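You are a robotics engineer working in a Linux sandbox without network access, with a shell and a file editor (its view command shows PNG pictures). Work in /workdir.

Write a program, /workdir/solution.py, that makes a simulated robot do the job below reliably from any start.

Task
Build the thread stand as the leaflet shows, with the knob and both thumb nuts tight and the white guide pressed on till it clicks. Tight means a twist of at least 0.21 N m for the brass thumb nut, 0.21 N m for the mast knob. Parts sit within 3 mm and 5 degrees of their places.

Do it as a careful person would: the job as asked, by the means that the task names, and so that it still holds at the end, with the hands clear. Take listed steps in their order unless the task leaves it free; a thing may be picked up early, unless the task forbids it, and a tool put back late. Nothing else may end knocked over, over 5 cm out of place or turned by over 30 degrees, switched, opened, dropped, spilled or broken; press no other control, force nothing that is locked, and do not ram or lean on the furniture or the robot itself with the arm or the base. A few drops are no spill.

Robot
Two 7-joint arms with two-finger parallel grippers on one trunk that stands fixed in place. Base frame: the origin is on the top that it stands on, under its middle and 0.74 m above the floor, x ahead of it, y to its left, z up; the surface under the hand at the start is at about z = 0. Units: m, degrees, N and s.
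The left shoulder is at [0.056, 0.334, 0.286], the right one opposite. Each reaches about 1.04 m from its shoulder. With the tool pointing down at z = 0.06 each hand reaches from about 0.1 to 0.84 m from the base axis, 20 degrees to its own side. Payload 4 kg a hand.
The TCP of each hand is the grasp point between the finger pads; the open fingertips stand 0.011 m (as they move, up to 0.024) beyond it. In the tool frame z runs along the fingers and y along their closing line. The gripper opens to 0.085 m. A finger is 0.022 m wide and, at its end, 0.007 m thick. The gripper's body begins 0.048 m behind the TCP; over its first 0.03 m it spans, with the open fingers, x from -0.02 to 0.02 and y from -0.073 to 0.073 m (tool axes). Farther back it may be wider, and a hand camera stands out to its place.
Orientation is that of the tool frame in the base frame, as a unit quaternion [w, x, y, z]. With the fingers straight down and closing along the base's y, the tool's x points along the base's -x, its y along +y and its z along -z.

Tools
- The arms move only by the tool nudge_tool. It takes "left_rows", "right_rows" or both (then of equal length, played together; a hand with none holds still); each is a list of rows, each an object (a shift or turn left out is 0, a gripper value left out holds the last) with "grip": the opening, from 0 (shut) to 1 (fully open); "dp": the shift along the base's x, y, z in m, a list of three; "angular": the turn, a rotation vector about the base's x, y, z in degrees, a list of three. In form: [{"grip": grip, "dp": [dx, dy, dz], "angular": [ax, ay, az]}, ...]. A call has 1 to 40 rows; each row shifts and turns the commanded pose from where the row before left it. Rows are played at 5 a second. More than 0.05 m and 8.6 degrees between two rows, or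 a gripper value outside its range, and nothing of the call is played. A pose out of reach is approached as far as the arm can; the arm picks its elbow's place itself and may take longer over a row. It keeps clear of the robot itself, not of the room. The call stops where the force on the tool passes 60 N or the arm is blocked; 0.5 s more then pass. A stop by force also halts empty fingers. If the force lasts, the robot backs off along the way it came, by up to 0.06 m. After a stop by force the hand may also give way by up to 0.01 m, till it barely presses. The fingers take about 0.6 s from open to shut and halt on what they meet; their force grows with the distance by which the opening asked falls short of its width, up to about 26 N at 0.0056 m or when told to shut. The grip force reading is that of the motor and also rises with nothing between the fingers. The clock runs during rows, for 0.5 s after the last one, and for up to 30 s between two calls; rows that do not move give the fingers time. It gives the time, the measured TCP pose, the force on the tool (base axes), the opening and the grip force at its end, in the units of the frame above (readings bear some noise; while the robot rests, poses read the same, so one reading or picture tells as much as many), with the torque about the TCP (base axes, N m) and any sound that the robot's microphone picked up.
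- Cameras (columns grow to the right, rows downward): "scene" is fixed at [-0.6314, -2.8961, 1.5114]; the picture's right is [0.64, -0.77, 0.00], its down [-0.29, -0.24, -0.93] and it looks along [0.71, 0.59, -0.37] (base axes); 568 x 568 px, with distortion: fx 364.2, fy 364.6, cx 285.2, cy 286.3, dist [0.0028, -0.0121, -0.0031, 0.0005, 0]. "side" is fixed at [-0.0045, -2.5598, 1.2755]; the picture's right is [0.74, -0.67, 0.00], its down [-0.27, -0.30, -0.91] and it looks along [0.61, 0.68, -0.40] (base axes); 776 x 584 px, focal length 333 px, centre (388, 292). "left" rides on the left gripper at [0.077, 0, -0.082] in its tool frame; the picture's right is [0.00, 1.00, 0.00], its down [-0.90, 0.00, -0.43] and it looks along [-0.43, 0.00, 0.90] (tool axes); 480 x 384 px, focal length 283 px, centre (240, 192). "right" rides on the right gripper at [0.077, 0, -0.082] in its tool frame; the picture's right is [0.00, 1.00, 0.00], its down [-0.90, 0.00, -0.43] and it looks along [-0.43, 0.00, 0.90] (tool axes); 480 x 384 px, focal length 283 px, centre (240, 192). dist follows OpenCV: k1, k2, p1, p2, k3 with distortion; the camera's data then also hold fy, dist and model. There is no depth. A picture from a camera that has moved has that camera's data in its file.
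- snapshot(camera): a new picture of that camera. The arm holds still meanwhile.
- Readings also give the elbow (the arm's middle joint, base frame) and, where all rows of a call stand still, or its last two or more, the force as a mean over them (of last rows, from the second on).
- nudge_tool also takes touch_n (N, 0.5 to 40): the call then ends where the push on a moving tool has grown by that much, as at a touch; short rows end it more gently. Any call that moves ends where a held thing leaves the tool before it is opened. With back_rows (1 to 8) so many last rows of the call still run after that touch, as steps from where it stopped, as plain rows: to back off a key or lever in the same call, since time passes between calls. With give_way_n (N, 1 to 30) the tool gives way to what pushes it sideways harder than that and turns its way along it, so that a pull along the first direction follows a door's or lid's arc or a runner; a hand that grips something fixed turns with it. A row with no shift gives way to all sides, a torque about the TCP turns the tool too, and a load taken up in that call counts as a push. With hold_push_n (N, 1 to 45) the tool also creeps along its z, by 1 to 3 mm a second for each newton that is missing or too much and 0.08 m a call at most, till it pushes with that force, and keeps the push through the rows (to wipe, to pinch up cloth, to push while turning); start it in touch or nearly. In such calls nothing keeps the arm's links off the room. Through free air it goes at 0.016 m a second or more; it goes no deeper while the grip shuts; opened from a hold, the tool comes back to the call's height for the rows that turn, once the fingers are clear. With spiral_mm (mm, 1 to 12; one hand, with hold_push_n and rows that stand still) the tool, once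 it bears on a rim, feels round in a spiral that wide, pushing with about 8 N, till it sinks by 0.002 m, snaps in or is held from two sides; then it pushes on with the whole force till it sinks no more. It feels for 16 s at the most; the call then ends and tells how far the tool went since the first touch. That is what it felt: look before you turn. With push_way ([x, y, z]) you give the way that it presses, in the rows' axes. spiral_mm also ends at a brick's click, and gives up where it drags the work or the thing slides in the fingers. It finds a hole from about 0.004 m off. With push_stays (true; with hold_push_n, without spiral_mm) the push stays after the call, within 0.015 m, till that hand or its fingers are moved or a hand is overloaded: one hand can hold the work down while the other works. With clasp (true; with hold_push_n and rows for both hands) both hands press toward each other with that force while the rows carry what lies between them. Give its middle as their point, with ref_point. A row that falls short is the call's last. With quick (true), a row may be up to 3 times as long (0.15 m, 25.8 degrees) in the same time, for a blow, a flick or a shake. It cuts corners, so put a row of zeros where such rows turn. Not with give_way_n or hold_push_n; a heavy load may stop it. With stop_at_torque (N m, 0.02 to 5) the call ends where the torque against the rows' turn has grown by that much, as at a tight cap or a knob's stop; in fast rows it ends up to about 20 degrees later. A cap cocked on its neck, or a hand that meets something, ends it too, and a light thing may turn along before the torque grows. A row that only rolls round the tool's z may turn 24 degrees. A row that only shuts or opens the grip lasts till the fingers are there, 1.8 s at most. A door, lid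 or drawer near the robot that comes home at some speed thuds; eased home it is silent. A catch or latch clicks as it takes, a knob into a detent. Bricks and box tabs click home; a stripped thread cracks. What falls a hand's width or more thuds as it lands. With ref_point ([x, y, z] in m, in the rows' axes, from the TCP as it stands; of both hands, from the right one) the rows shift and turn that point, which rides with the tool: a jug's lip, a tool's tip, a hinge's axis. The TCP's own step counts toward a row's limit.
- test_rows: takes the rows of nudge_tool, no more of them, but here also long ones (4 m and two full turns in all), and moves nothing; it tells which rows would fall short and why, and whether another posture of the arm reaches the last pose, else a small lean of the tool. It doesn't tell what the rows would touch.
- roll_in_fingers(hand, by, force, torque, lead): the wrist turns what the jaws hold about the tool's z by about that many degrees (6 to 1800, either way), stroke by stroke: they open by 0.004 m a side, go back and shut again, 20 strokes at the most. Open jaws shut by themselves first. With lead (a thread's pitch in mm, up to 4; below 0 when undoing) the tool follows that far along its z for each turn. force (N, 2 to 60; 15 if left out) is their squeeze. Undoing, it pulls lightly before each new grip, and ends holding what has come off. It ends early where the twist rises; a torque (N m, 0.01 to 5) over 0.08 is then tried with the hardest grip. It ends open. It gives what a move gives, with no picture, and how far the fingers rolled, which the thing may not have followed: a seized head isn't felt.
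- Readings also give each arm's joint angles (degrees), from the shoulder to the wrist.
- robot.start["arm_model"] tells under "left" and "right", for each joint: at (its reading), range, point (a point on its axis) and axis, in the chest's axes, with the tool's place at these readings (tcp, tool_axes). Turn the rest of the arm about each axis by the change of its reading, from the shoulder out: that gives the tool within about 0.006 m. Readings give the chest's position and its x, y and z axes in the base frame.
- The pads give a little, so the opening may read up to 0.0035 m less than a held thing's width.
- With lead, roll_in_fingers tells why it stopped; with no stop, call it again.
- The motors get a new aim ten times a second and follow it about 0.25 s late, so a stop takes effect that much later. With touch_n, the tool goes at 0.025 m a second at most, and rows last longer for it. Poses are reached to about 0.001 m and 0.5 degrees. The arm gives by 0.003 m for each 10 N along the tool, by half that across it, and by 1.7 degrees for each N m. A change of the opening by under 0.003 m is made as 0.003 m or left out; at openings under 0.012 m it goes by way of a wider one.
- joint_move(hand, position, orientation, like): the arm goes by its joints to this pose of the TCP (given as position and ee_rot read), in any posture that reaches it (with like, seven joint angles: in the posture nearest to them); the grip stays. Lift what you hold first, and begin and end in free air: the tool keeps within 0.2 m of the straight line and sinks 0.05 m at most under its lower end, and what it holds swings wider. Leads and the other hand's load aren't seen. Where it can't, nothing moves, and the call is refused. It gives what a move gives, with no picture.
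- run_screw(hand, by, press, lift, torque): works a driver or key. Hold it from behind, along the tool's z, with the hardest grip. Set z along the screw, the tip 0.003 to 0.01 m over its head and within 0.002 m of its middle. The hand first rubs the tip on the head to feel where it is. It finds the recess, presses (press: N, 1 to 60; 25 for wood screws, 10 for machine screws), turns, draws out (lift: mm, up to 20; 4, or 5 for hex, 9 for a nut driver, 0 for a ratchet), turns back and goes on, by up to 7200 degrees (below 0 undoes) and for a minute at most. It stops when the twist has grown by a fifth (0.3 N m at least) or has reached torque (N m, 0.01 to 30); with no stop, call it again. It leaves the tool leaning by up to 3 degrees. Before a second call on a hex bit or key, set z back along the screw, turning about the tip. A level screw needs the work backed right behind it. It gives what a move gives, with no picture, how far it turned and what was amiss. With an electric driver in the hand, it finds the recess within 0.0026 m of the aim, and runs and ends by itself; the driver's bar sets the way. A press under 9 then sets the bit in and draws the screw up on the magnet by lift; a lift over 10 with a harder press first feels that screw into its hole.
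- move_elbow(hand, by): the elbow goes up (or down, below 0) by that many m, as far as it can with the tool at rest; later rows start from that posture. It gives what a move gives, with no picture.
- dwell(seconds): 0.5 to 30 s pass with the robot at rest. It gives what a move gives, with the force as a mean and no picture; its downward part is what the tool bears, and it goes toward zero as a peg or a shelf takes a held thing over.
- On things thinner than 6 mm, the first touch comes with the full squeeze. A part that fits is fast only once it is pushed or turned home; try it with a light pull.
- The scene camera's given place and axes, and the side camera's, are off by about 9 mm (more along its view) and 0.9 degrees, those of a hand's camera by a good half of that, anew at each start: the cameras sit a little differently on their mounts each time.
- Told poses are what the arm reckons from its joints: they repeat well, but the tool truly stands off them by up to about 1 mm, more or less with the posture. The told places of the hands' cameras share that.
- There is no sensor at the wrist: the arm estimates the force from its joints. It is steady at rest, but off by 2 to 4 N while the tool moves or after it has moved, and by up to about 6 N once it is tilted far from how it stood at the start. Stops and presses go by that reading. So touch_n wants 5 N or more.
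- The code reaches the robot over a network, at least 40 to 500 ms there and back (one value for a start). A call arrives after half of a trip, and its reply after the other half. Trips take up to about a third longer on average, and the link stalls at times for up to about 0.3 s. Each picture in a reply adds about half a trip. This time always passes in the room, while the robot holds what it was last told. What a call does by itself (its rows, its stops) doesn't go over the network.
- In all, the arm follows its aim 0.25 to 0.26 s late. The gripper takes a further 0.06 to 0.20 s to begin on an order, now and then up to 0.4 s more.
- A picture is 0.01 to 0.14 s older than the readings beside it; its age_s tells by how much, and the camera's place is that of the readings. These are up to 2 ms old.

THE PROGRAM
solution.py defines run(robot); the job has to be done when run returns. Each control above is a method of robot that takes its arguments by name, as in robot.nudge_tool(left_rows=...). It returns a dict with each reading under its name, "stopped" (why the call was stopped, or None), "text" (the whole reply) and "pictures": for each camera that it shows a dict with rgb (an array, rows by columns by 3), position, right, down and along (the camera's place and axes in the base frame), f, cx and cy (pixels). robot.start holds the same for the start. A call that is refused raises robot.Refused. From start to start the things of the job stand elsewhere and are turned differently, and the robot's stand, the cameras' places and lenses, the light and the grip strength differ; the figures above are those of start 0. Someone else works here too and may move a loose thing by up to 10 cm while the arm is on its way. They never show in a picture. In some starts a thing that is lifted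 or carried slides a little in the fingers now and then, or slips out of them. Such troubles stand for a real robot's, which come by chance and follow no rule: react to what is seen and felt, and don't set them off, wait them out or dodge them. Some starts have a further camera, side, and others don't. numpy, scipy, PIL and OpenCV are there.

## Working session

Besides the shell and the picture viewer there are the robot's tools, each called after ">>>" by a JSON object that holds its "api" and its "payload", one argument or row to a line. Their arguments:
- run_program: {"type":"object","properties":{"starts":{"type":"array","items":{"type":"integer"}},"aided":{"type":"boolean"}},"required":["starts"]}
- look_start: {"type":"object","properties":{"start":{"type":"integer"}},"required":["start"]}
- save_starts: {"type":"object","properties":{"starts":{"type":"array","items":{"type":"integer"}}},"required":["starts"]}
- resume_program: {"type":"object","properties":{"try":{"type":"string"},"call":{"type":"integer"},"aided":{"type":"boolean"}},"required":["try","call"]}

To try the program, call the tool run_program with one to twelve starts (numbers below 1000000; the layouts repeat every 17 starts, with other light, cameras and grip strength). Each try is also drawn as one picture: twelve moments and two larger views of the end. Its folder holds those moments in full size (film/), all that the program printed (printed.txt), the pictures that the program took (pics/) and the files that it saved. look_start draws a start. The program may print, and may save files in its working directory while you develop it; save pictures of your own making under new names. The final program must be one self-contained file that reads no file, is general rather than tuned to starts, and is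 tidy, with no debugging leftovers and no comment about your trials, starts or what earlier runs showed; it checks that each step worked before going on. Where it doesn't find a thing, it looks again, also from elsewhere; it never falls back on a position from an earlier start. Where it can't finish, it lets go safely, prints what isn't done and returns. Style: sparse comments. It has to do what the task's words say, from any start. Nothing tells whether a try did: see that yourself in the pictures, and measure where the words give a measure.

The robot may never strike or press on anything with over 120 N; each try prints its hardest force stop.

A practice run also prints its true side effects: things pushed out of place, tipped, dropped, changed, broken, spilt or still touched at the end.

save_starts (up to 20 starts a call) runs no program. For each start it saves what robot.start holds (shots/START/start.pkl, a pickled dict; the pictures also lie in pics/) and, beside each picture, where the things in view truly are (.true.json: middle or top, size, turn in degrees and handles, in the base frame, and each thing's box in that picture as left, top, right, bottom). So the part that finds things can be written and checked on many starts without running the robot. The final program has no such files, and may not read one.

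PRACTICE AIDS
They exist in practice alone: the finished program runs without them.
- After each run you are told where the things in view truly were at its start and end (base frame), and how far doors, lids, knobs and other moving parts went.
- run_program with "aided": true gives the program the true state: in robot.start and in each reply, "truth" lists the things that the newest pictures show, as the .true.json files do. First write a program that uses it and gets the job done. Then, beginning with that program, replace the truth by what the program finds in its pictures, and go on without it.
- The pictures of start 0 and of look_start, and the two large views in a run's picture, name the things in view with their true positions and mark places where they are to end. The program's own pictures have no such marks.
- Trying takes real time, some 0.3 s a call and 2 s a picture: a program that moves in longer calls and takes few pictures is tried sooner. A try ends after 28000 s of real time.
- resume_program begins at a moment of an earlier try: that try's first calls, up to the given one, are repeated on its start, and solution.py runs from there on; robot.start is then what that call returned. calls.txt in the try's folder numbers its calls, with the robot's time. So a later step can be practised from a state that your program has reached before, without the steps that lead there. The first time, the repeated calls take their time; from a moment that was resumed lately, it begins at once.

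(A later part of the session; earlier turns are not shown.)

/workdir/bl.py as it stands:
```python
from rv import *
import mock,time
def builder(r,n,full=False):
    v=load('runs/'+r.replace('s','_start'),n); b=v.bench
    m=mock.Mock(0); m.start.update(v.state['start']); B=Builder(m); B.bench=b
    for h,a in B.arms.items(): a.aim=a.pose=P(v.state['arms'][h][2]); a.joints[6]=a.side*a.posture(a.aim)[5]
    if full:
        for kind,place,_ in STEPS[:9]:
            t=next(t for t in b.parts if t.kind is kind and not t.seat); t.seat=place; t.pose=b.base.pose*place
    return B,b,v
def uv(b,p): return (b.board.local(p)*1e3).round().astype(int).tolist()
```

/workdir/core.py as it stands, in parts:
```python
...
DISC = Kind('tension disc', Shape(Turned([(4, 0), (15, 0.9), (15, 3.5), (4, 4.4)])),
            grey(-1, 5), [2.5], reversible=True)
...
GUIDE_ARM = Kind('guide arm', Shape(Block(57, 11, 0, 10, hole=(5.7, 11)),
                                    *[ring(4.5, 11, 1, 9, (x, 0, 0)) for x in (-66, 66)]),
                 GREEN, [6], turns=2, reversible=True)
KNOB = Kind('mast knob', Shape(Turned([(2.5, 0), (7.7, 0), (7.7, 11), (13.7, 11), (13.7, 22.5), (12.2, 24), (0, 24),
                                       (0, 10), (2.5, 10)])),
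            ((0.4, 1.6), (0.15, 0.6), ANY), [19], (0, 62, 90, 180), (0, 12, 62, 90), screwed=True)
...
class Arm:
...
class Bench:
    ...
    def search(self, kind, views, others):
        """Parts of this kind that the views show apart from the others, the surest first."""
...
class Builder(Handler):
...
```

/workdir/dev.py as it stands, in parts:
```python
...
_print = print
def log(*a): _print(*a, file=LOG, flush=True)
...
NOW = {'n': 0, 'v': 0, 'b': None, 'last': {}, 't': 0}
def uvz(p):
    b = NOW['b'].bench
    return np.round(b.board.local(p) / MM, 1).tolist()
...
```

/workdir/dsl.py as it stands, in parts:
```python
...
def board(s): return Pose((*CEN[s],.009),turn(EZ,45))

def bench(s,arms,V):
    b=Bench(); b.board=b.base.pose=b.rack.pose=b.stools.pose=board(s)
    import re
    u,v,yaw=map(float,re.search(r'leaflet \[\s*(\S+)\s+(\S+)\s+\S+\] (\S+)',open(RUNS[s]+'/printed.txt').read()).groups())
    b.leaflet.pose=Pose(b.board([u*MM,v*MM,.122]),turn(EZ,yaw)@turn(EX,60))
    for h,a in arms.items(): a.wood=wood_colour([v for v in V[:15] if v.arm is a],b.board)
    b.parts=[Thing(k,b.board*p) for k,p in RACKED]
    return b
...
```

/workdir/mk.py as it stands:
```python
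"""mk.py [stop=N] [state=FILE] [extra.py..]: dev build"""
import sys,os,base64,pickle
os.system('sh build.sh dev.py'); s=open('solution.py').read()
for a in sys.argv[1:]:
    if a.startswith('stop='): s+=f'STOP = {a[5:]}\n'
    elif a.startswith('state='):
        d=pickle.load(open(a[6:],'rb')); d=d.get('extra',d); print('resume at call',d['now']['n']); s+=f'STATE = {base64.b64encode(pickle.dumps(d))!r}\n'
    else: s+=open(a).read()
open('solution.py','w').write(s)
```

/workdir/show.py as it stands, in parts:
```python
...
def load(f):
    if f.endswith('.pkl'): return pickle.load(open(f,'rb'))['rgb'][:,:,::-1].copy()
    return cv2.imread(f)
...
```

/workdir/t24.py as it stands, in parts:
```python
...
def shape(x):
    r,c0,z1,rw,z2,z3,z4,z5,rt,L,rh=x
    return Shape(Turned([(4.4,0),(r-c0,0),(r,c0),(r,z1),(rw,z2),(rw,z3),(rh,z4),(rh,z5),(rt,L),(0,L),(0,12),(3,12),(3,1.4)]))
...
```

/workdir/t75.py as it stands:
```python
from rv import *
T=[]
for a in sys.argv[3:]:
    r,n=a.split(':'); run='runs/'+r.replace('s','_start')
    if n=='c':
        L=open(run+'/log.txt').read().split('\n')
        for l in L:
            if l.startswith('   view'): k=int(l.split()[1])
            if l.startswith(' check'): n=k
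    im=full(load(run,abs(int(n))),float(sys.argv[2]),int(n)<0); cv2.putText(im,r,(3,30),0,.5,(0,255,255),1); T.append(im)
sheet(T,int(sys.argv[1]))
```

```bash
cd /workdir && export OMP_NUM_THREADS=1 && cat > t81.py <<'E'
import glob,re
out=[]
for f in sorted(glob.glob('runs/02[1-9]_*/log.txt')+glob.glob('runs/03*/log.txt')):
    pp=-9; t0=0
    for i,l in enumerate(open(f)):
        if l.startswith(' check'): kind=re.sub(r'(True|False|None|0) ','',l[8:].split('[')[0]).strip().split()[-1]
        if l.startswith(' pinpoint'): pp=i
        if l.startswith('   #'):
            t=float(l.split()[1][1:])
            if i==pp+2: t0=t
            if 'left the tool' in l: out.append(f"{kind}:{'L' if i==pp+3 else re.search(r'row (\d+)',l).group(1)+'/'+l.split()[2][1:]}")
print(len(out),' '.join(sorted(out)))
E
python3 t81.py; cat > drop3.py <<'E'


# dev: forced drops anywhere in the carry
DROP = {'rng': None, 'armed': None}
_bi = Builder.build_in
def build_in(self, kind, *a):
    if DROP['rng'] is None:
        DROP['rng'] = np.random.default_rng(int(abs(self.bench.board.p[0]) * 1e7) % 100000)
    DROP['armed'] = kind if DROP['rng'].random() < {DISC: 0.12, GUIDE_ARM: 1, KNOB: 0.5}.get(kind, 0.25) else None
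    _bi(self, kind, *a)
Builder.build_in = build_in
_play = Arm.play
def play(self, poses, opening=None, then=None, **o):
    b = NOW['b']
    if b.load and b.load.thing.kind is DROP['armed'] and b.load.arm is self and traceback.extract_stack()[-2].name == 'travel':
        DROP['armed'] = None
        k = int(len(poses) * DROP['rng'].uniform(.25, .8))
        _play(self, [self.aim] + poses[:k], None, min(0.085, self.width + 0.012))
        log('DROP', b.load.thing.kind.name, k, uvz((self.pose * b.load.hold)(b.load.thing.shape.middle)))
        _play(self, [self.aim], 0)
        return 'dropped'
    return _play(self, poses, opening, then, **o)
Arm.play = play
def print(*a):
    log('!!', *a)
    if NOW['b'].veer > 60: _print('gave up'); raise SystemExit
    if str(a[0]).startswith(('Stopped', 'The thread')): _print(str(a[0])[:70])
E
(timeout 550 python3 t26.py 12 1 2>&1 | tail -8 | sed 's/.*|//') & (timeout 550 python3 t26.py 13 16 2>&1 | tail -8| sed 's/.*|//'); wait; python3 mk.py drop3.py
```

```text
61 arm:4/9 arm:8/12 arm:L arm:L arm:L cone:1/14 cone:1/3 cone:11/11 cone:12/12 cone:12/13 cone:13/20 cone:5/11 cone:9/11 disc:5/6 disc:7/7 disc:L disc:L disc:L disc:L guide:L holder:5/23 holder:7/14 holder:7/22 holder:8/17 holder:8/9 holder:9/19 holder:L holder:L holder:L holder:L holder:L holder:L knob:14/31 mast:11/18 mast:3/20 mast:4/18 mast:7/11 mast:8/12 mast:L mast:L nut:10/22 nut:11/17 nut:14/30 nut:3/19 nut:4/11 nut:4/17 nut:4/22 nut:4/40 nut:4/8 nut:5/11 nut:5/14 nut:6/10 nut:7/19 nut:7/31 nut:8/13 nut:L nut:L nut:L nut:L nut:L pad:7/26
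 robot 802s calls 301 cpu 82s
 robot 817s calls 326 cpu 64s
 robot 827s calls 320 cpu 65s
 robot 922s calls 360 cpu 100s
```

>>> {"api": "run_program", "payload": {
  "starts": [90,97,76,77,78,79,83,84,85,87],
  "aided": true
}}

```text
start 90: the program ran to its end; ended at 2000 s after 674 calls; force stops 1, the hardest at 60 N; side effects: none; picture: runs/031_start90/film.png
truly, at the start (base frame, m): cone holder middle [0.117, -0.227, 0.027], turned -125.0 degrees; cork pad middle [0.239, 0.018, 0.014], turned 59.0 degrees; tension disc middle [0.351, -0.005, 0.021], turned 45.0 degrees; tension disc middle [0.308, -0.049, 0.021], turned 45.0 degrees; purple yarn cone middle [0.102, -0.099, 0.065], turned 87.0 degrees; tension spring middle [0.267, -0.09, 0.028], turned 45.0 degrees; cork pad middle [0.833, 0.332, 0.01], turned 164.0 degrees; tension disc middle [0.571, 0.214, 0.021], turned 45.0 degrees; cone holder middle [0.79, 0.163, 0.027], turned 10.0 degrees; tension disc middle [0.614, 0.258, 0.021], turned 45.0 degrees; tension spring middle [0.655, 0.299, 0.028], turned 45.0 degrees; green mast middle [0.272, -0.194, 0.075], turned 45.0 degrees; orange yarn cone middle [0.693, 0.106, 0.056], turned -59.0 degrees; silver mast middle [0.76, 0.293, 0.079], turned 45.0 degrees; guide arm middle [0.525, 0.041, 0.022], turned 45.0 degrees; china guide middle [0.305, 0.137, 0.018], turned 158.0 degrees
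truly, at the end (base frame, m): cone holder middle [0.369, 0.103, 0.06], turned -44.0 degrees; cork pad middle [0.369, 0.103, 0.028], turned 45.0 degrees; tension disc middle [0.429, 0.044, 0.035], turned 26.0 degrees; tension disc middle [0.429, 0.044, 0.04], turned 15.0 degrees; purple yarn cone middle [0.368, 0.104, 0.089], turned 59.0 degrees; tension spring middle [0.428, 0.042, 0.051], turned 68.0 degrees; cork pad middle [0.463, 0.197, 0.028], turned -155.0 degrees; tension disc middle [0.522, 0.137, 0.035], turned 34.0 degrees; cone holder middle [0.463, 0.196, 0.06], turned 137.0 degrees; tension disc middle [0.522, 0.136, 0.04], turned 21.0 degrees; green mast middle [0.416, 0.15, 0.092], turned 45.0 degrees; orange yarn cone middle [0.463, 0.196, 0.089], turned -30.0 degrees; silver mast middle [0.415, 0.15, 0.206], turned -44.0 degrees; guide arm middle [0.415, 0.15, 0.262], turned 45.0 degrees; china guide middle [0.475, 0.09, 0.045], turned -27.0 degrees; mast knob middle [0.415, 0.15, 0.279], turned -172.0 degrees
The thread stand is built.

start 97: the program ran to its end; ended at 2077 s after 727 calls; force stops 0; side effects: none; picture: runs/031_start97/film.png
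truly, at the start (base frame, m): cone holder middle [0.117, -0.178, 0.019], turned -56.0 degrees; purple yarn cone middle [0.246, 0.0, 0.065], turned 1.0 degrees; cork pad middle [0.741, 0.443, 0.005], turned 0.0 degrees; tension disc middle [0.571, 0.214, 0.021], turned 45.0 degrees; cone holder middle [0.81, 0.276, 0.036], turned 178.0 degrees; tension disc middle [0.614, 0.258, 0.021], turned 45.0 degrees; tension spring middle [0.655, 0.299, 0.028], turned 45.0 degrees; green mast middle [0.272, -0.194, 0.075], turned 45.0 degrees; orange yarn cone middle [0.468, 0.525, 0.056], turned -173.0 degrees; silver mast middle [0.76, 0.293, 0.079], turned 45.0 degrees; guide arm middle [0.525, 0.041, 0.022], turned 45.0 degrees; mast knob middle [0.494, 0.294, 0.021], turned -33.0 degrees; brass thumb nut middle [0.538, -0.054, 0.007], turned 100.0 degrees; thread stand leaflet middle [0.288, 0.308, 0.133], turned 46.0 degrees; thread stand base middle [0.438, 0.127, 0.054], turned 45.0 degrees
truly, at the end (base frame, m): cone holder middle [0.37, 0.103, 0.06], turned 160.0 degrees; tension disc middle [0.428, 0.044, 0.04], turned 14.0 degrees; purple yarn cone middle [0.37, 0.102, 0.089], turned 21.0 degrees; cork pad middle [0.463, 0.197, 0.028], turned -41.0 degrees; tension disc middle [0.522, 0.137, 0.035], turned 46.0 degrees; cone holder middle [0.463, 0.197, 0.06], turned -161.0 degrees; tension disc middle [0.522, 0.137, 0.04], turned 34.0 degrees; tension spring middle [0.523, 0.136, 0.051], turned 13.0 degrees; green mast middle [0.416, 0.15, 0.092], turned 45.0 degrees; orange yarn cone middle [0.463, 0.2, 0.091], turned 166.0 degrees; silver mast middle [0.45, 0.151, 0.084], turned 167.0 degrees; guide arm middle [0.525, 0.041, 0.022], turned 45.0 degrees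; china guide middle [0.475, 0.09, 0.045], turned -34.0 degrees; brass thumb nut middle [0.522, 0.137, 0.067], turned -123.0 degrees; brass thumb nut middle [0.429, 0.044, 0.067], turned 122.0 degrees; thread stand base middle [0.439, 0.127, 0.054], turned 45.0 degrees
truly, parts that move: brown carton back bottom flap turns from 90 (shut) to 0 (open) degrees: 0 at the start, 0 to 0 on the way, 0 at the end; brown carton front bottom flap turns from 90 (shut) to 0 (open) degrees: 0 at the start, 0 to 0 on the way, 0 at the end; brown carton left bottom flap turns from 90 (shut) to 0 (open) degrees: 0 at the start, 0 to 0 on the way, 0 at the end
gave up

start 76: the program ran to its end; ended at 1458 s after 606 calls; force stops 0; side effects: none; picture: runs/031_start76/film.png
truly, at the start (base frame, m): cork pad middle [0.404, -0.183, 0.014], turned 111.0 degrees; tension disc middle [0.387, -0.04, 0.021], turned 45.0 degrees; tension disc middle [0.343, -0.084, 0.021], turned 45.0 degrees; purple yarn cone middle [0.129, -0.209, 0.056], turned -39.0 degrees; cork pad middle [0.599, 0.282, 0.014], turned 42.0 degrees; tension disc middle [0.606, 0.179, 0.021], turned 45.0 degrees; cone holder middle [0.564, 0.376, 0.032], turned -60.0 degrees; tension disc middle [0.65, 0.223, 0.021], turned 45.0 degrees; tension spring middle [0.691, 0.264, 0.028], turned 45.0 degrees; green mast middle [0.308, -0.23, 0.075], turned 45.0 degrees; orange yarn cone middle [0.634, 0.455, 0.061], turned -70.0 degrees; silver mast middle [0.795, 0.258, 0.079], turned 45.0 degrees; guide arm middle [0.56, 0.006, 0.022], turned 45.0 degrees; china guide middle [0.458, -0.074, 0.018], turned 171.0 degrees; mast knob middle [0.518, 0.241, 0.021], turned 85.0 degrees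; brass thumb nut middle [0.686, -0.018, 0.007], turned 31.0 degrees
truly, at the end (base frame, m): tension disc middle [0.465, 0.009, 0.035], turned 46.0 degrees; tension disc middle [0.464, 0.009, 0.04], turned 18.0 degrees; purple yarn cone middle [0.406, 0.068, 0.089], turned -39.0 degrees; tension spring middle [0.465, 0.01, 0.051], turned -21.0 degrees; green mast middle [0.452, 0.115, 0.092], turned 133.0 degrees; orange yarn cone middle [0.499, 0.161, 0.089], turned -113.0 degrees; silver mast middle [0.452, 0.115, 0.206], turned 46.0 degrees; guide arm middle [0.452, 0.115, 0.262], turned 45.0 degrees; mast knob middle [0.452, 0.115, 0.279], turned -156.0 degrees; brass thumb nut middle [0.464, 0.009, 0.067], turned 96.0 degrees
truly, parts that move: brown carton back bottom flap turns from 90 (shut) to 0 (open) degrees: 0 at the start, 0 to 0 on the way, 0 at the end; brown carton left bottom flap turns from 90 (shut) to 0 (open) degrees: 0 at the start, 0 to 0 on the way, 0 at the end
The thread stand is built.

start 77: the program ran to its end; ended at 1624 s after 669 calls; force stops 0; side effects: none; picture: runs/031_start77/film.png
truly, at the start (base frame, m): cone holder middle [0.392, -0.081, 0.036], turned -164.0 degrees; cork pad middle [0.201, -0.189, 0.005], turned -159.0 degrees; tension disc middle [0.387, 0.03, 0.021], turned 45.0 degrees; purple yarn cone middle [0.15, -0.034, 0.065], turned -133.0 degrees; cork pad middle [0.745, 0.146, 0.005], turned -13.0 degrees; tension disc middle [0.606, 0.25, 0.021], turned 45.0 degrees; cone holder middle [0.691, 0.257, 0.036], turned 129.0 degrees; tension disc middle [0.65, 0.293, 0.021], turned 45.0 degrees; tension spring middle [0.691, 0.334, 0.028], turned 45.0 degrees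; green mast middle [0.308, -0.159, 0.075], turned 45.0 degrees; orange yarn cone middle [0.504, 0.506, 0.056], turned 52.0 degrees; silver mast middle [0.795, 0.329, 0.079], turned 45.0 degrees; guide arm middle [0.56, 0.076, 0.022], turned 45.0 degrees; china guide middle [0.353, 0.183, 0.018], turned 74.0 degrees; mast knob middle [0.547, 0.337, 0.021], turned -75.0 degrees; brass thumb nut middle [0.872, 0.354, 0.007], turned 103.0 degrees
truly, at the end (base frame, m): cone holder middle [0.405, 0.138, 0.06], turned -164.0 degrees; cork pad middle [0.498, 0.231, 0.028], turned -116.0 degrees; tension disc middle [0.464, 0.079, 0.04], turned 56.0 degrees; purple yarn cone middle [0.405, 0.139, 0.089], turned -18.0 degrees; cork pad middle [0.404, 0.138, 0.028], turned -53.0 degrees; cone holder middle [0.497, 0.231, 0.06], turned 107.0 degrees; tension disc middle [0.557, 0.172, 0.04], turned 5.0 degrees; green mast middle [0.451, 0.185, 0.092], turned -136.0 degrees; orange yarn cone middle [0.497, 0.231, 0.089], turned 52.0 degrees; silver mast middle [0.451, 0.185, 0.206], turned -135.0 degrees; guide arm middle [0.451, 0.185, 0.262], turned 45.0 degrees; china guide middle [0.51, 0.125, 0.045], turned 167.0 degrees; mast knob middle [0.451, 0.185, 0.279], turned -114.0 degrees; brass thumb nut middle [0.463, 0.079, 0.067], turned -179.0 degrees; brass thumb nut middle [0.557, 0.172, 0.067], turned 60.0 degrees; thread stand leaflet middle [0.307, 0.332, 0.133], turned 44.0 degrees
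truly, parts that move: brown carton left bottom flap turns from 90 (shut) to 0 (open) degrees: 0 at the start, 0 to 0 on the way, 0 at the end; brown carton back bottom flap turns from 90 (shut) to 0 (open) degrees: 0 at the start, 0 to 0 on the way, 0 at the end
The thread stand is built.

start 78: the program ran to its end; ended at 2977 s after 869 calls; force stops 1, the hardest at 60 N; side effects: none; picture: runs/031_start78/film.png
truly, at the start (base frame, m): cone holder middle [0.272, -0.067, 0.036], turned -135.0 degrees; cork pad middle [0.39, -0.182, 0.014], turned 18.0 degrees; tension disc middle [0.387, -0.04, 0.021], turned 45.0 degrees; tension disc middle [0.343, -0.084, 0.021], turned 45.0 degrees; purple yarn cone middle [0.172, -0.084, 0.065], turned -98.0 degrees; cork pad middle [0.742, 0.064, 0.005], turned 66.0 degrees; tension disc middle [0.606, 0.179, 0.021], turned 45.0 degrees; cone holder middle [0.679, -0.017, 0.027], turned 79.0 degrees; tension disc middle [0.65, 0.223, 0.021], turned 45.0 degrees; tension spring middle [0.691, 0.264, 0.028], turned 45.0 degrees; green mast middle [0.308, -0.23, 0.075], turned 45.0 degrees; orange yarn cone middle [0.588, 0.367, 0.065], turned 27.0 degrees; silver mast middle [0.795, 0.258, 0.079], turned 45.0 degrees; guide arm middle [0.56, 0.006, 0.022], turned 45.0 degrees; mast knob middle [0.653, 0.093, 0.021], turned 94.0 degrees; brass thumb nut middle [0.847, 0.184, 0.007], turned 80.0 degrees
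truly, at the end (base frame, m): cone holder middle [0.279, -0.058, 0.06], turned 119.0 degrees; cork pad middle [0.279, -0.058, 0.028], turned 73.0 degrees; purple yarn cone middle [0.279, -0.058, 0.089], turned 153.0 degrees; green mast middle [0.255, 0.003, 0.092], turned 111.0 degrees; orange yarn cone middle [0.23, 0.064, 0.089], turned 71.0 degrees; silver mast middle [0.463, 0.13, 0.018], turned -37.0 degrees; guide arm middle [0.452, -0.078, 0.022], turned 53.0 degrees; mast knob middle [0.558, 0.007, 0.023], turned 71.0 degrees; thread stand board middle [0.377, -0.013, 0.015], turned 51.0 degrees; thread stand leaflet middle [0.258, 0.28, 0.133], turned 40.0 degrees; thread stand base middle [0.285, 0.015, 0.054], turned 111.0 degrees; brown carton back bottom flap middle [0.487, -0.063, -0.189], turned to 0.0 degrees (shut 90.0, open 0.0)
truly, parts that move: brown carton back bottom flap turns from 90 (shut) to 0 (open) degrees: 0 at the start, 0 to 0 on the way, 0 at the end; brown carton left bottom flap turns from 90 (shut) to 0 (open) degrees: 0 at the start, 0 to 0 on the way, 0 at the end
gave up

start 79: the program ran to its end; ended at 1955 s after 673 calls; force stops 0; side effects: none; picture: runs/031_start79/film.png
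truly, at the start (base frame, m): cone holder middle [0.363, -0.215, 0.036], turned 122.0 degrees; cork pad middle [0.282, -0.296, 0.012], turned -137.0 degrees; tension disc middle [0.387, -0.04, 0.021], turned 45.0 degrees; tension disc middle [0.343, -0.084, 0.021], turned 45.0 degrees; purple yarn cone middle [0.154, -0.2, 0.06], turned 56.0 degrees; cork pad middle [0.63, -0.049, 0.005], turned 58.0 degrees; tension disc middle [0.606, 0.179, 0.021], turned 45.0 degrees; cone holder middle [0.672, 0.483, 0.027], turned 68.0 degrees; tension disc middle [0.65, 0.223, 0.021], turned 45.0 degrees; tension spring middle [0.691, 0.264, 0.028], turned 45.0 degrees; green mast middle [0.308, -0.23, 0.075], turned 45.0 degrees; orange yarn cone middle [0.766, 0.325, 0.065], turned -76.0 degrees; silver mast middle [0.795, 0.258, 0.079], turned 45.0 degrees; guide arm middle [0.56, 0.006, 0.022], turned 45.0 degrees; china guide middle [0.314, 0.064, 0.018], turned -93.0 degrees; mast knob middle [0.676, 0.117, 0.021], turned 20.0 degrees
truly, at the end (base frame, m): cork pad middle [0.498, 0.161, 0.028], turned -37.0 degrees; tension disc middle [0.464, 0.009, 0.035], turned 34.0 degrees; tension disc middle [0.464, 0.008, 0.04], turned 75.0 degrees; purple yarn cone middle [0.405, 0.069, 0.089], turned 142.0 degrees; tension spring middle [0.464, 0.007, 0.051], turned 56.0 degrees; cork pad middle [0.405, 0.067, 0.028], turned 103.0 degrees; tension disc middle [0.557, 0.102, 0.035], turned 46.0 degrees; tension disc middle [0.557, 0.102, 0.04], turned 32.0 degrees; tension spring middle [0.557, 0.102, 0.051], turned 36.0 degrees; green mast middle [0.451, 0.114, 0.092], turned 133.0 degrees; orange yarn cone middle [0.497, 0.161, 0.089], turned -47.0 degrees; silver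 mast middle [0.451, 0.114, 0.206], turned 46.0 degrees; china guide middle [0.51, 0.055, 0.045], turned 7.0 degrees; mast knob middle [0.451, 0.114, 0.279], turned -84.0 degrees; brass thumb nut middle [0.557, 0.102, 0.067], turned 123.0 degrees; brass thumb nut middle [0.464, 0.008, 0.067], turned 168.0 degrees
truly, parts that move: brown carton back bottom flap turns from 90 (shut) to 0 (open) degrees: 0 at the start, 0 to 0 on the way, 0 at the end; brown carton left bottom flap turns from 90 (shut) to 0 (open) degrees: 0 at the start, 0 to 0 on the way, 0 at the end
The thread stand is built.

start 83: the program ran to its end; ended at 2423 s after 769 calls; force stops 0; side effects: none; picture: runs/031_start83/film.png
truly, at the start (base frame, m): cone holder middle [0.262, -0.078, 0.036], turned 48.0 degrees; cork pad middle [0.39, -0.162, 0.014], turned -116.0 degrees; tension disc middle [0.387, -0.04, 0.021], turned 45.0 degrees; tension disc middle [0.343, -0.084, 0.021], turned 45.0 degrees; purple yarn cone middle [0.106, -0.191, 0.056], turned -85.0 degrees; cork pad middle [0.557, -0.132, 0.005], turned -110.0 degrees; tension disc middle [0.606, 0.179, 0.021], turned 45.0 degrees; cone holder middle [0.607, 0.332, 0.036], turned -115.0 degrees; tension disc middle [0.65, 0.223, 0.021], turned 45.0 degrees; tension spring middle [0.691, 0.264, 0.028], turned 45.0 degrees; green mast middle [0.308, -0.23, 0.075], turned 45.0 degrees; orange yarn cone middle [0.809, 0.103, 0.056], turned -38.0 degrees; silver mast middle [0.795, 0.258, 0.079], turned 45.0 degrees; guide arm middle [0.56, 0.006, 0.022], turned 45.0 degrees; china guide middle [0.333, 0.039, 0.018], turned 39.0 degrees; mast knob middle [0.676, 0.124, 0.021], turned 87.0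 degrees
truly, at the end (base frame, m): cork pad middle [0.404, 0.069, 0.028], turned -87.0 degrees; tension disc middle [0.464, 0.01, 0.035], turned 24.0 degrees; tension disc middle [0.463, 0.01, 0.04], turned 70.0 degrees; purple yarn cone middle [0.405, 0.069, 0.089], turned -86.0 degrees; tension spring middle [0.464, 0.009, 0.051], turned 72.0 degrees; cork pad middle [0.498, 0.162, 0.028], turned -77.0 degrees; green mast middle [0.451, 0.116, 0.092], turned 44.0 degrees; orange yarn cone middle [0.498, 0.162, 0.089], turned 2.0 degrees; silver mast middle [0.451, 0.116, 0.206], turned 44.0 degrees; guide arm middle [0.294, -0.324, 0.017], turned -81.0 degrees; china guide middle [0.51, 0.056, 0.045], turned 16.0 degrees; mast knob middle [0.699, 0.109, 0.023], turned 64.0 degrees; brass thumb nut middle [0.463, 0.009, 0.067], turned 26.0 degrees; thread stand leaflet middle [0.246, 0.221, 0.133], turned 47.0 degrees; thread stand base middle [0.474, 0.093, 0.054], turned 45.0 degrees; thread stand board middle [0.488, 0.078, 0.015], turned 45.0 degrees
truly, parts that move: brown carton back bottom flap turns from 90 (shut) to 0 (open) degrees: 0 at the start, 0 to 0 on the way, 0 at the end; brown carton left bottom flap turns from 90 (shut) to 0 (open) degrees: 0 at the start, 0 to 0 on the way, 0 at the end; brown carton back wall turns from 90 (shut) to 0 (open) degrees: 178 at the start, 178 to 178 on the way, 178 at the end
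gave up

start 84: the program ran to its end; ended at 2077 s after 805 calls; force stops 0; side effects: none; picture: runs/031_start84/film.png
truly, at the start (base frame, m): cone holder middle [0.152, -0.173, 0.015], turned 129.0 degrees; cork pad middle [0.423, -0.11, 0.014], turned 109.0 degrees; purple yarn cone middle [0.214, -0.278, 0.024], turned 128.0 degrees; cork pad middle [0.54, -0.079, 0.005], turned -30.0 degrees; tension disc middle [0.606, 0.25, 0.021], turned 45.0 degrees; cone holder middle [0.572, 0.397, 0.036], turned -52.0 degrees; tension disc middle [0.65, 0.293, 0.021], turned 45.0 degrees; green mast middle [0.308, -0.159, 0.075], turned 45.0 degrees; orange yarn cone middle [0.699, 0.408, 0.065], turned -42.0 degrees; silver mast middle [0.795, 0.329, 0.079], turned 45.0 degrees; china guide middle [0.429, 0.269, 0.018], turned -141.0 degrees; mast knob middle [0.531, 0.301, 0.021], turned -103.0 degrees; brass thumb nut middle [0.83, 0.404, 0.007], turned -110.0 degrees; thread stand leaflet middle [0.266, 0.292, 0.133], turned 44.0 degrees; thread stand base middle [0.474, 0.163, 0.054], turned 45.0 degrees; thread stand board middle [0.488, 0.148, 0.015], turned 45.0 degrees
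truly, at the end (base frame, m): cone holder middle [0.499, 0.232, 0.06], turned 77.0 degrees; cork pad middle [0.405, 0.139, 0.028], turned 130.0 degrees; tension disc middle [0.465, 0.08, 0.04], turned 17.0 degrees; purple yarn cone middle [0.407, 0.139, 0.089], turned 50.0 degrees; green mast middle [0.452, 0.186, 0.092], turned 133.0 degrees; orange yarn cone middle [0.499, 0.232, 0.089], turned -102.0 degrees; silver mast middle [0.452, 0.186, 0.206], turned -135.0 degrees; guide arm middle [0.452, 0.186, 0.262], turned 45.0 degrees; china guide middle [0.511, 0.126, 0.045], turned -55.0 degrees; mast knob middle [0.452, 0.186, 0.279], turned -36.0 degrees; brass thumb nut middle [0.465, 0.079, 0.067], turned -163.0 degrees; brass thumb nut middle [0.558, 0.173, 0.067], turned 165.0 degrees; thread stand leaflet middle [0.266, 0.292, 0.133], turned 44.0 degrees
truly, parts that move: brown carton back bottom flap turns from 90 (shut) to 0 (open) degrees: 0 at the start, 0 to 0 on the way, 0 at the end; brown carton left bottom flap turns from 90 (shut) to 0 (open) degrees: 0 at the start, 0 to 0 on the way, 0 at the end
The thread stand is built.

start 85: the program ran to its end; ended at 1203 s after 495 calls; force stops 0; side effects: none; picture: runs/031_start85/film.png
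truly, at the start (base frame, m): cone holder middle [0.194, -0.181, 0.027], turned -156.0 degrees; cork pad middle [0.433, -0.107, 0.014], turned 45.0 degrees; tension disc middle [0.422, -0.005, 0.021], turned 45.0 degrees; tension disc middle [0.378, -0.049, 0.021], turned 45.0 degrees; purple yarn cone middle [0.228, -0.095, 0.065], turned -38.0 degrees; tension spring middle [0.337, -0.09, 0.028], turned 45.0 degrees; cork pad middle [0.809, 0.401, 0.013], turned 61.0 degrees; tension disc middle [0.641, 0.214, 0.021], turned 45.0 degrees; cone holder middle [0.725, 0.427, 0.036], turned -26.0 degrees; tension disc middle [0.685, 0.258, 0.021], turned 45.0 degrees; tension spring middle [0.726, 0.299, 0.028], turned 45.0 degrees; green mast middle [0.343, -0.194, 0.075], turned 45.0 degrees; orange yarn cone middle [0.706, 0.033, 0.056], turned -78.0 degrees; silver mast middle [0.831, 0.293, 0.079], turned 45.0 degrees; guide arm middle [0.595, 0.041, 0.022], turned 45.0 degrees; china guide middle [0.358, 0.01, 0.018], turned 122.0 degrees
truly, at the end (base frame, m): cone holder middle [0.44, 0.104, 0.06], turned -106.0 degrees; cork pad middle [0.44, 0.104, 0.028], turned 77.0 degrees; tension disc middle [0.499, 0.044, 0.04], turned 53.0 degrees; purple yarn cone middle [0.44, 0.103, 0.089], turned 12.0 degrees; cork pad middle [0.533, 0.197, 0.028], turned 45.0 degrees; tension disc middle [0.593, 0.137, 0.04], turned 16.0 degrees; green mast middle [0.486, 0.151, 0.092], turned 43.0 degrees; orange yarn cone middle [0.533, 0.197, 0.089], turned -28.0 degrees; silver mast middle [0.486, 0.151, 0.206], turned -46.0 degrees; guide arm middle [0.486, 0.15, 0.262], turned 44.0 degrees; china guide middle [0.546, 0.091, 0.045], turned -40.0 degrees; mast knob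 middle [0.486, 0.151, 0.279], turned -146.0 degrees; brass thumb nut middle [0.499, 0.044, 0.067], turned -80.0 degrees; brass thumb nut middle [0.593, 0.137, 0.067], turned -141.0 degrees
truly, parts that move: brown carton back bottom flap turns from 90 (shut) to 0 (open) degrees: 0 at the start, 0 to 0 on the way, 0 at the end; brown carton left bottom flap turns from 90 (shut) to 0 (open) degrees: 0 at the start, 0 to 0 on the way, 0 at the end
The thread stand is built.

start 87: the program ran to its end; ended at 2730 s after 851 calls; force stops 0; side effects: none; picture: runs/031_start87/film.png
truly, at the start (base frame, m): cone holder middle [0.276, 0.035, 0.036], turned 1.0 degrees; cork pad middle [0.407, -0.166, 0.014], turned -41.0 degrees; tension disc middle [0.422, -0.005, 0.021], turned 45.0 degrees; tension disc middle [0.378, -0.049, 0.021], turned 45.0 degrees; purple yarn cone middle [0.211, -0.182, 0.06], turned 168.0 degrees; tension spring middle [0.337, -0.09, 0.028], turned 45.0 degrees; cork pad middle [0.614, 0.363, 0.014], turned -142.0 degrees; tension disc middle [0.641, 0.214, 0.021], turned 45.0 degrees; cone holder middle [0.914, 0.259, 0.027], turned 12.0 degrees; tension disc middle [0.685, 0.258, 0.021], turned 45.0 degrees; tension spring middle [0.726, 0.299, 0.028], turned 45.0 degrees; green mast middle [0.343, -0.194, 0.075], turned 45.0 degrees; orange yarn cone middle [0.715, 0.438, 0.065], turned -43.0 degrees; silver mast middle [0.831, 0.293, 0.079], turned 45.0 degrees; guide arm middle [0.595, 0.041, 0.022], turned 45.0 degrees; china guide middle [0.495, 0.271, 0.018], turned 160.0 degrees
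truly, at the end (base frame, m): cone holder middle [0.44, 0.104, 0.06], turned -36.0 degrees; cork pad middle [0.44, 0.104, 0.028], turned -34.0 degrees; tension disc middle [0.5, 0.044, 0.04], turned 71.0 degrees; purple yarn cone middle [0.439, 0.104, 0.089], turned -171.0 degrees; cork pad middle [0.533, 0.197, 0.028], turned -152.0 degrees; cone holder middle [0.534, 0.197, 0.06], turned 11.0 degrees; tension disc middle [0.593, 0.137, 0.04], turned 35.0 degrees; green mast middle [0.487, 0.15, 0.092], turned 44.0 degrees; orange yarn cone middle [0.534, 0.197, 0.089], turned -73.0 degrees; silver mast middle [0.487, 0.15, 0.206], turned -45.0 degrees; guide arm middle [0.487, 0.149, 0.262], turned 45.0 degrees; china guide middle [0.546, 0.091, 0.045], turned -52.0 degrees; mast knob middle [0.487, 0.15, 0.279], turned 55.0 degrees; brass thumb nut middle [0.5, 0.044, 0.067], turned 169.0 degrees; brass thumb nut middle [0.593, 0.137, 0.067], turned -74.0 degrees; thread stand leaflet middle [0.313, 0.286, 0.133], turned 42.0 degrees
The thread stand is built.
```

```bash
cd /workdir; ls; ls runs | tail -20
```

```text
a.txt
bl.py
build.sh
cal0.pkl
colours.pkl
core.py
core_old.py
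crop.py
cz.py
dev.py
dev_log.py
dg.py
drop.py
drop2.py
drop3.py
ds.py
dsl.py
e1.py
e10.py
e2.py
e3.py
e4.py
e5.py
e6.py
e7.py
e8.py
e9.py
ed.py
exp1.py
exp2.py
exp3.py
exp4.py
exp5.py
exp6.py
exp7.py
exp8.py
exp9.py
exph.py
fb
found1.pkl
found10.pkl
found11.pkl
found12.pkl
found13.pkl
found15.pkl
found16.pkl
found2.pkl
found3.pkl
found5.pkl
found6.pkl
found8.pkl
found9.pkl
hov.pkl
index.pkl
kin.py
lay.py
lib0.py
m0.png
m1.png
m1.txt
m2.png
m2.txt
m3.png
m92.pkl
mastviews.pkl
mc.py
mc2.py
mk.py
mock.py
mont.py
mv.py
mv2.py
o1.txt
o2.txt
ov.py
pics
prof
runs
rv.py
sc.py
shots
show.py
snap
solution.py
src
src_c10
src_c11
src_c5
src_c7
src_c8
src_c9
start0
struts.pkl
t1.py
t10.py
t11.py
t12.py
t13.py
t14.py
t15.py
t16.py
t17.py
t18.py
t19.py
t2.py
t20.py
t21.py
t22.py
t23.py
t24.py
t25.py
t26.py
t27.py
t28.py
t29.py
t3.py
t30.py
t31.py
t32.py
t33.py
t34.py
t35.py
t36.py
t37.py
t38.py
t39.py
t4.py
t40.py
t41.py
t42.py
t43.py
t44.py
t45.py
t46.py
t47.py
t48.py
t49.py
t5.py
t50.py
t51.py
t52.py
t53.py
t54.py
t55.py
t56.py
t57.py
t58.py
t59.py
t6.py
t60.py
t61.py
t62.py
t63.py
t64.py
t65.py
t66.py
t67.py
t7.py
t70.py
t71.py
t72.py
t73.py
t74.py
t75.py
t76.py
t77.py
t78.py
t79.py
t8.py
t80.py
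t81.py
t9.py
tiles1.pkl
tiles10.pkl
tt.py
tt2.py
v.png
vert.pkl
vertR.pkl
vis0.py
wy.py
x1.py
030_start76
030_start77
030_start78
030_start79
030_start82
030_start83
030_start84
030_start90
030_start92
030_start97
031_start76
031_start77
031_start78
031_start79
031_start83
031_start84
031_start85
031_start87
031_start90
031_start97
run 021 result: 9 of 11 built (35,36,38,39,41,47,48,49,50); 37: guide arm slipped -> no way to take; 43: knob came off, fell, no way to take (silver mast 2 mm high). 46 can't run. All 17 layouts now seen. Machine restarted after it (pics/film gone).
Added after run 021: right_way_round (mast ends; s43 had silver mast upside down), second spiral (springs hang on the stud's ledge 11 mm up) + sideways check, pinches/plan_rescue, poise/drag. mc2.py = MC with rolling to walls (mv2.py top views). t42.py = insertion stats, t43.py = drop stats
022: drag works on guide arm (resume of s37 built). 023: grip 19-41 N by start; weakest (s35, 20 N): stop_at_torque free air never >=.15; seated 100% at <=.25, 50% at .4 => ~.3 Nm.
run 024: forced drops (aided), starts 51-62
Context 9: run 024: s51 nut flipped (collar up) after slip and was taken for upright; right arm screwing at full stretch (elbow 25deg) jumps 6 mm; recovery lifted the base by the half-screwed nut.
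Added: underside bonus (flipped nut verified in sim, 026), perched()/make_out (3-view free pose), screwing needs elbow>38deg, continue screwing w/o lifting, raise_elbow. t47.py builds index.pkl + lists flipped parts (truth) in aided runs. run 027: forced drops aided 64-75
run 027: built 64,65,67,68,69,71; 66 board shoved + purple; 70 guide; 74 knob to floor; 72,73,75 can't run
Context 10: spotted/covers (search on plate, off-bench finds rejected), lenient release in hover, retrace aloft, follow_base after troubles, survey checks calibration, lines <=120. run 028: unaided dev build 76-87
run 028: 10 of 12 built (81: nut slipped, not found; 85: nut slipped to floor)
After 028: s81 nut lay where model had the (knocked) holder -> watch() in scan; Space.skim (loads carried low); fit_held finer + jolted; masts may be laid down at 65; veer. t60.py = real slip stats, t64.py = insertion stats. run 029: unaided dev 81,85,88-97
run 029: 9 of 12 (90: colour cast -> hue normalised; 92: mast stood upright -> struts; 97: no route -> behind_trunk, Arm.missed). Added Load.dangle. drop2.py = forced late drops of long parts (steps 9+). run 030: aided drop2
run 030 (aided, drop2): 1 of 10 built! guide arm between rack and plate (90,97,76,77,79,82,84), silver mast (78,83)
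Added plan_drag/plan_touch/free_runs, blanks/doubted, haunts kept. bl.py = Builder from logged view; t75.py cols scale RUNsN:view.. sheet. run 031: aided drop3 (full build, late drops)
```

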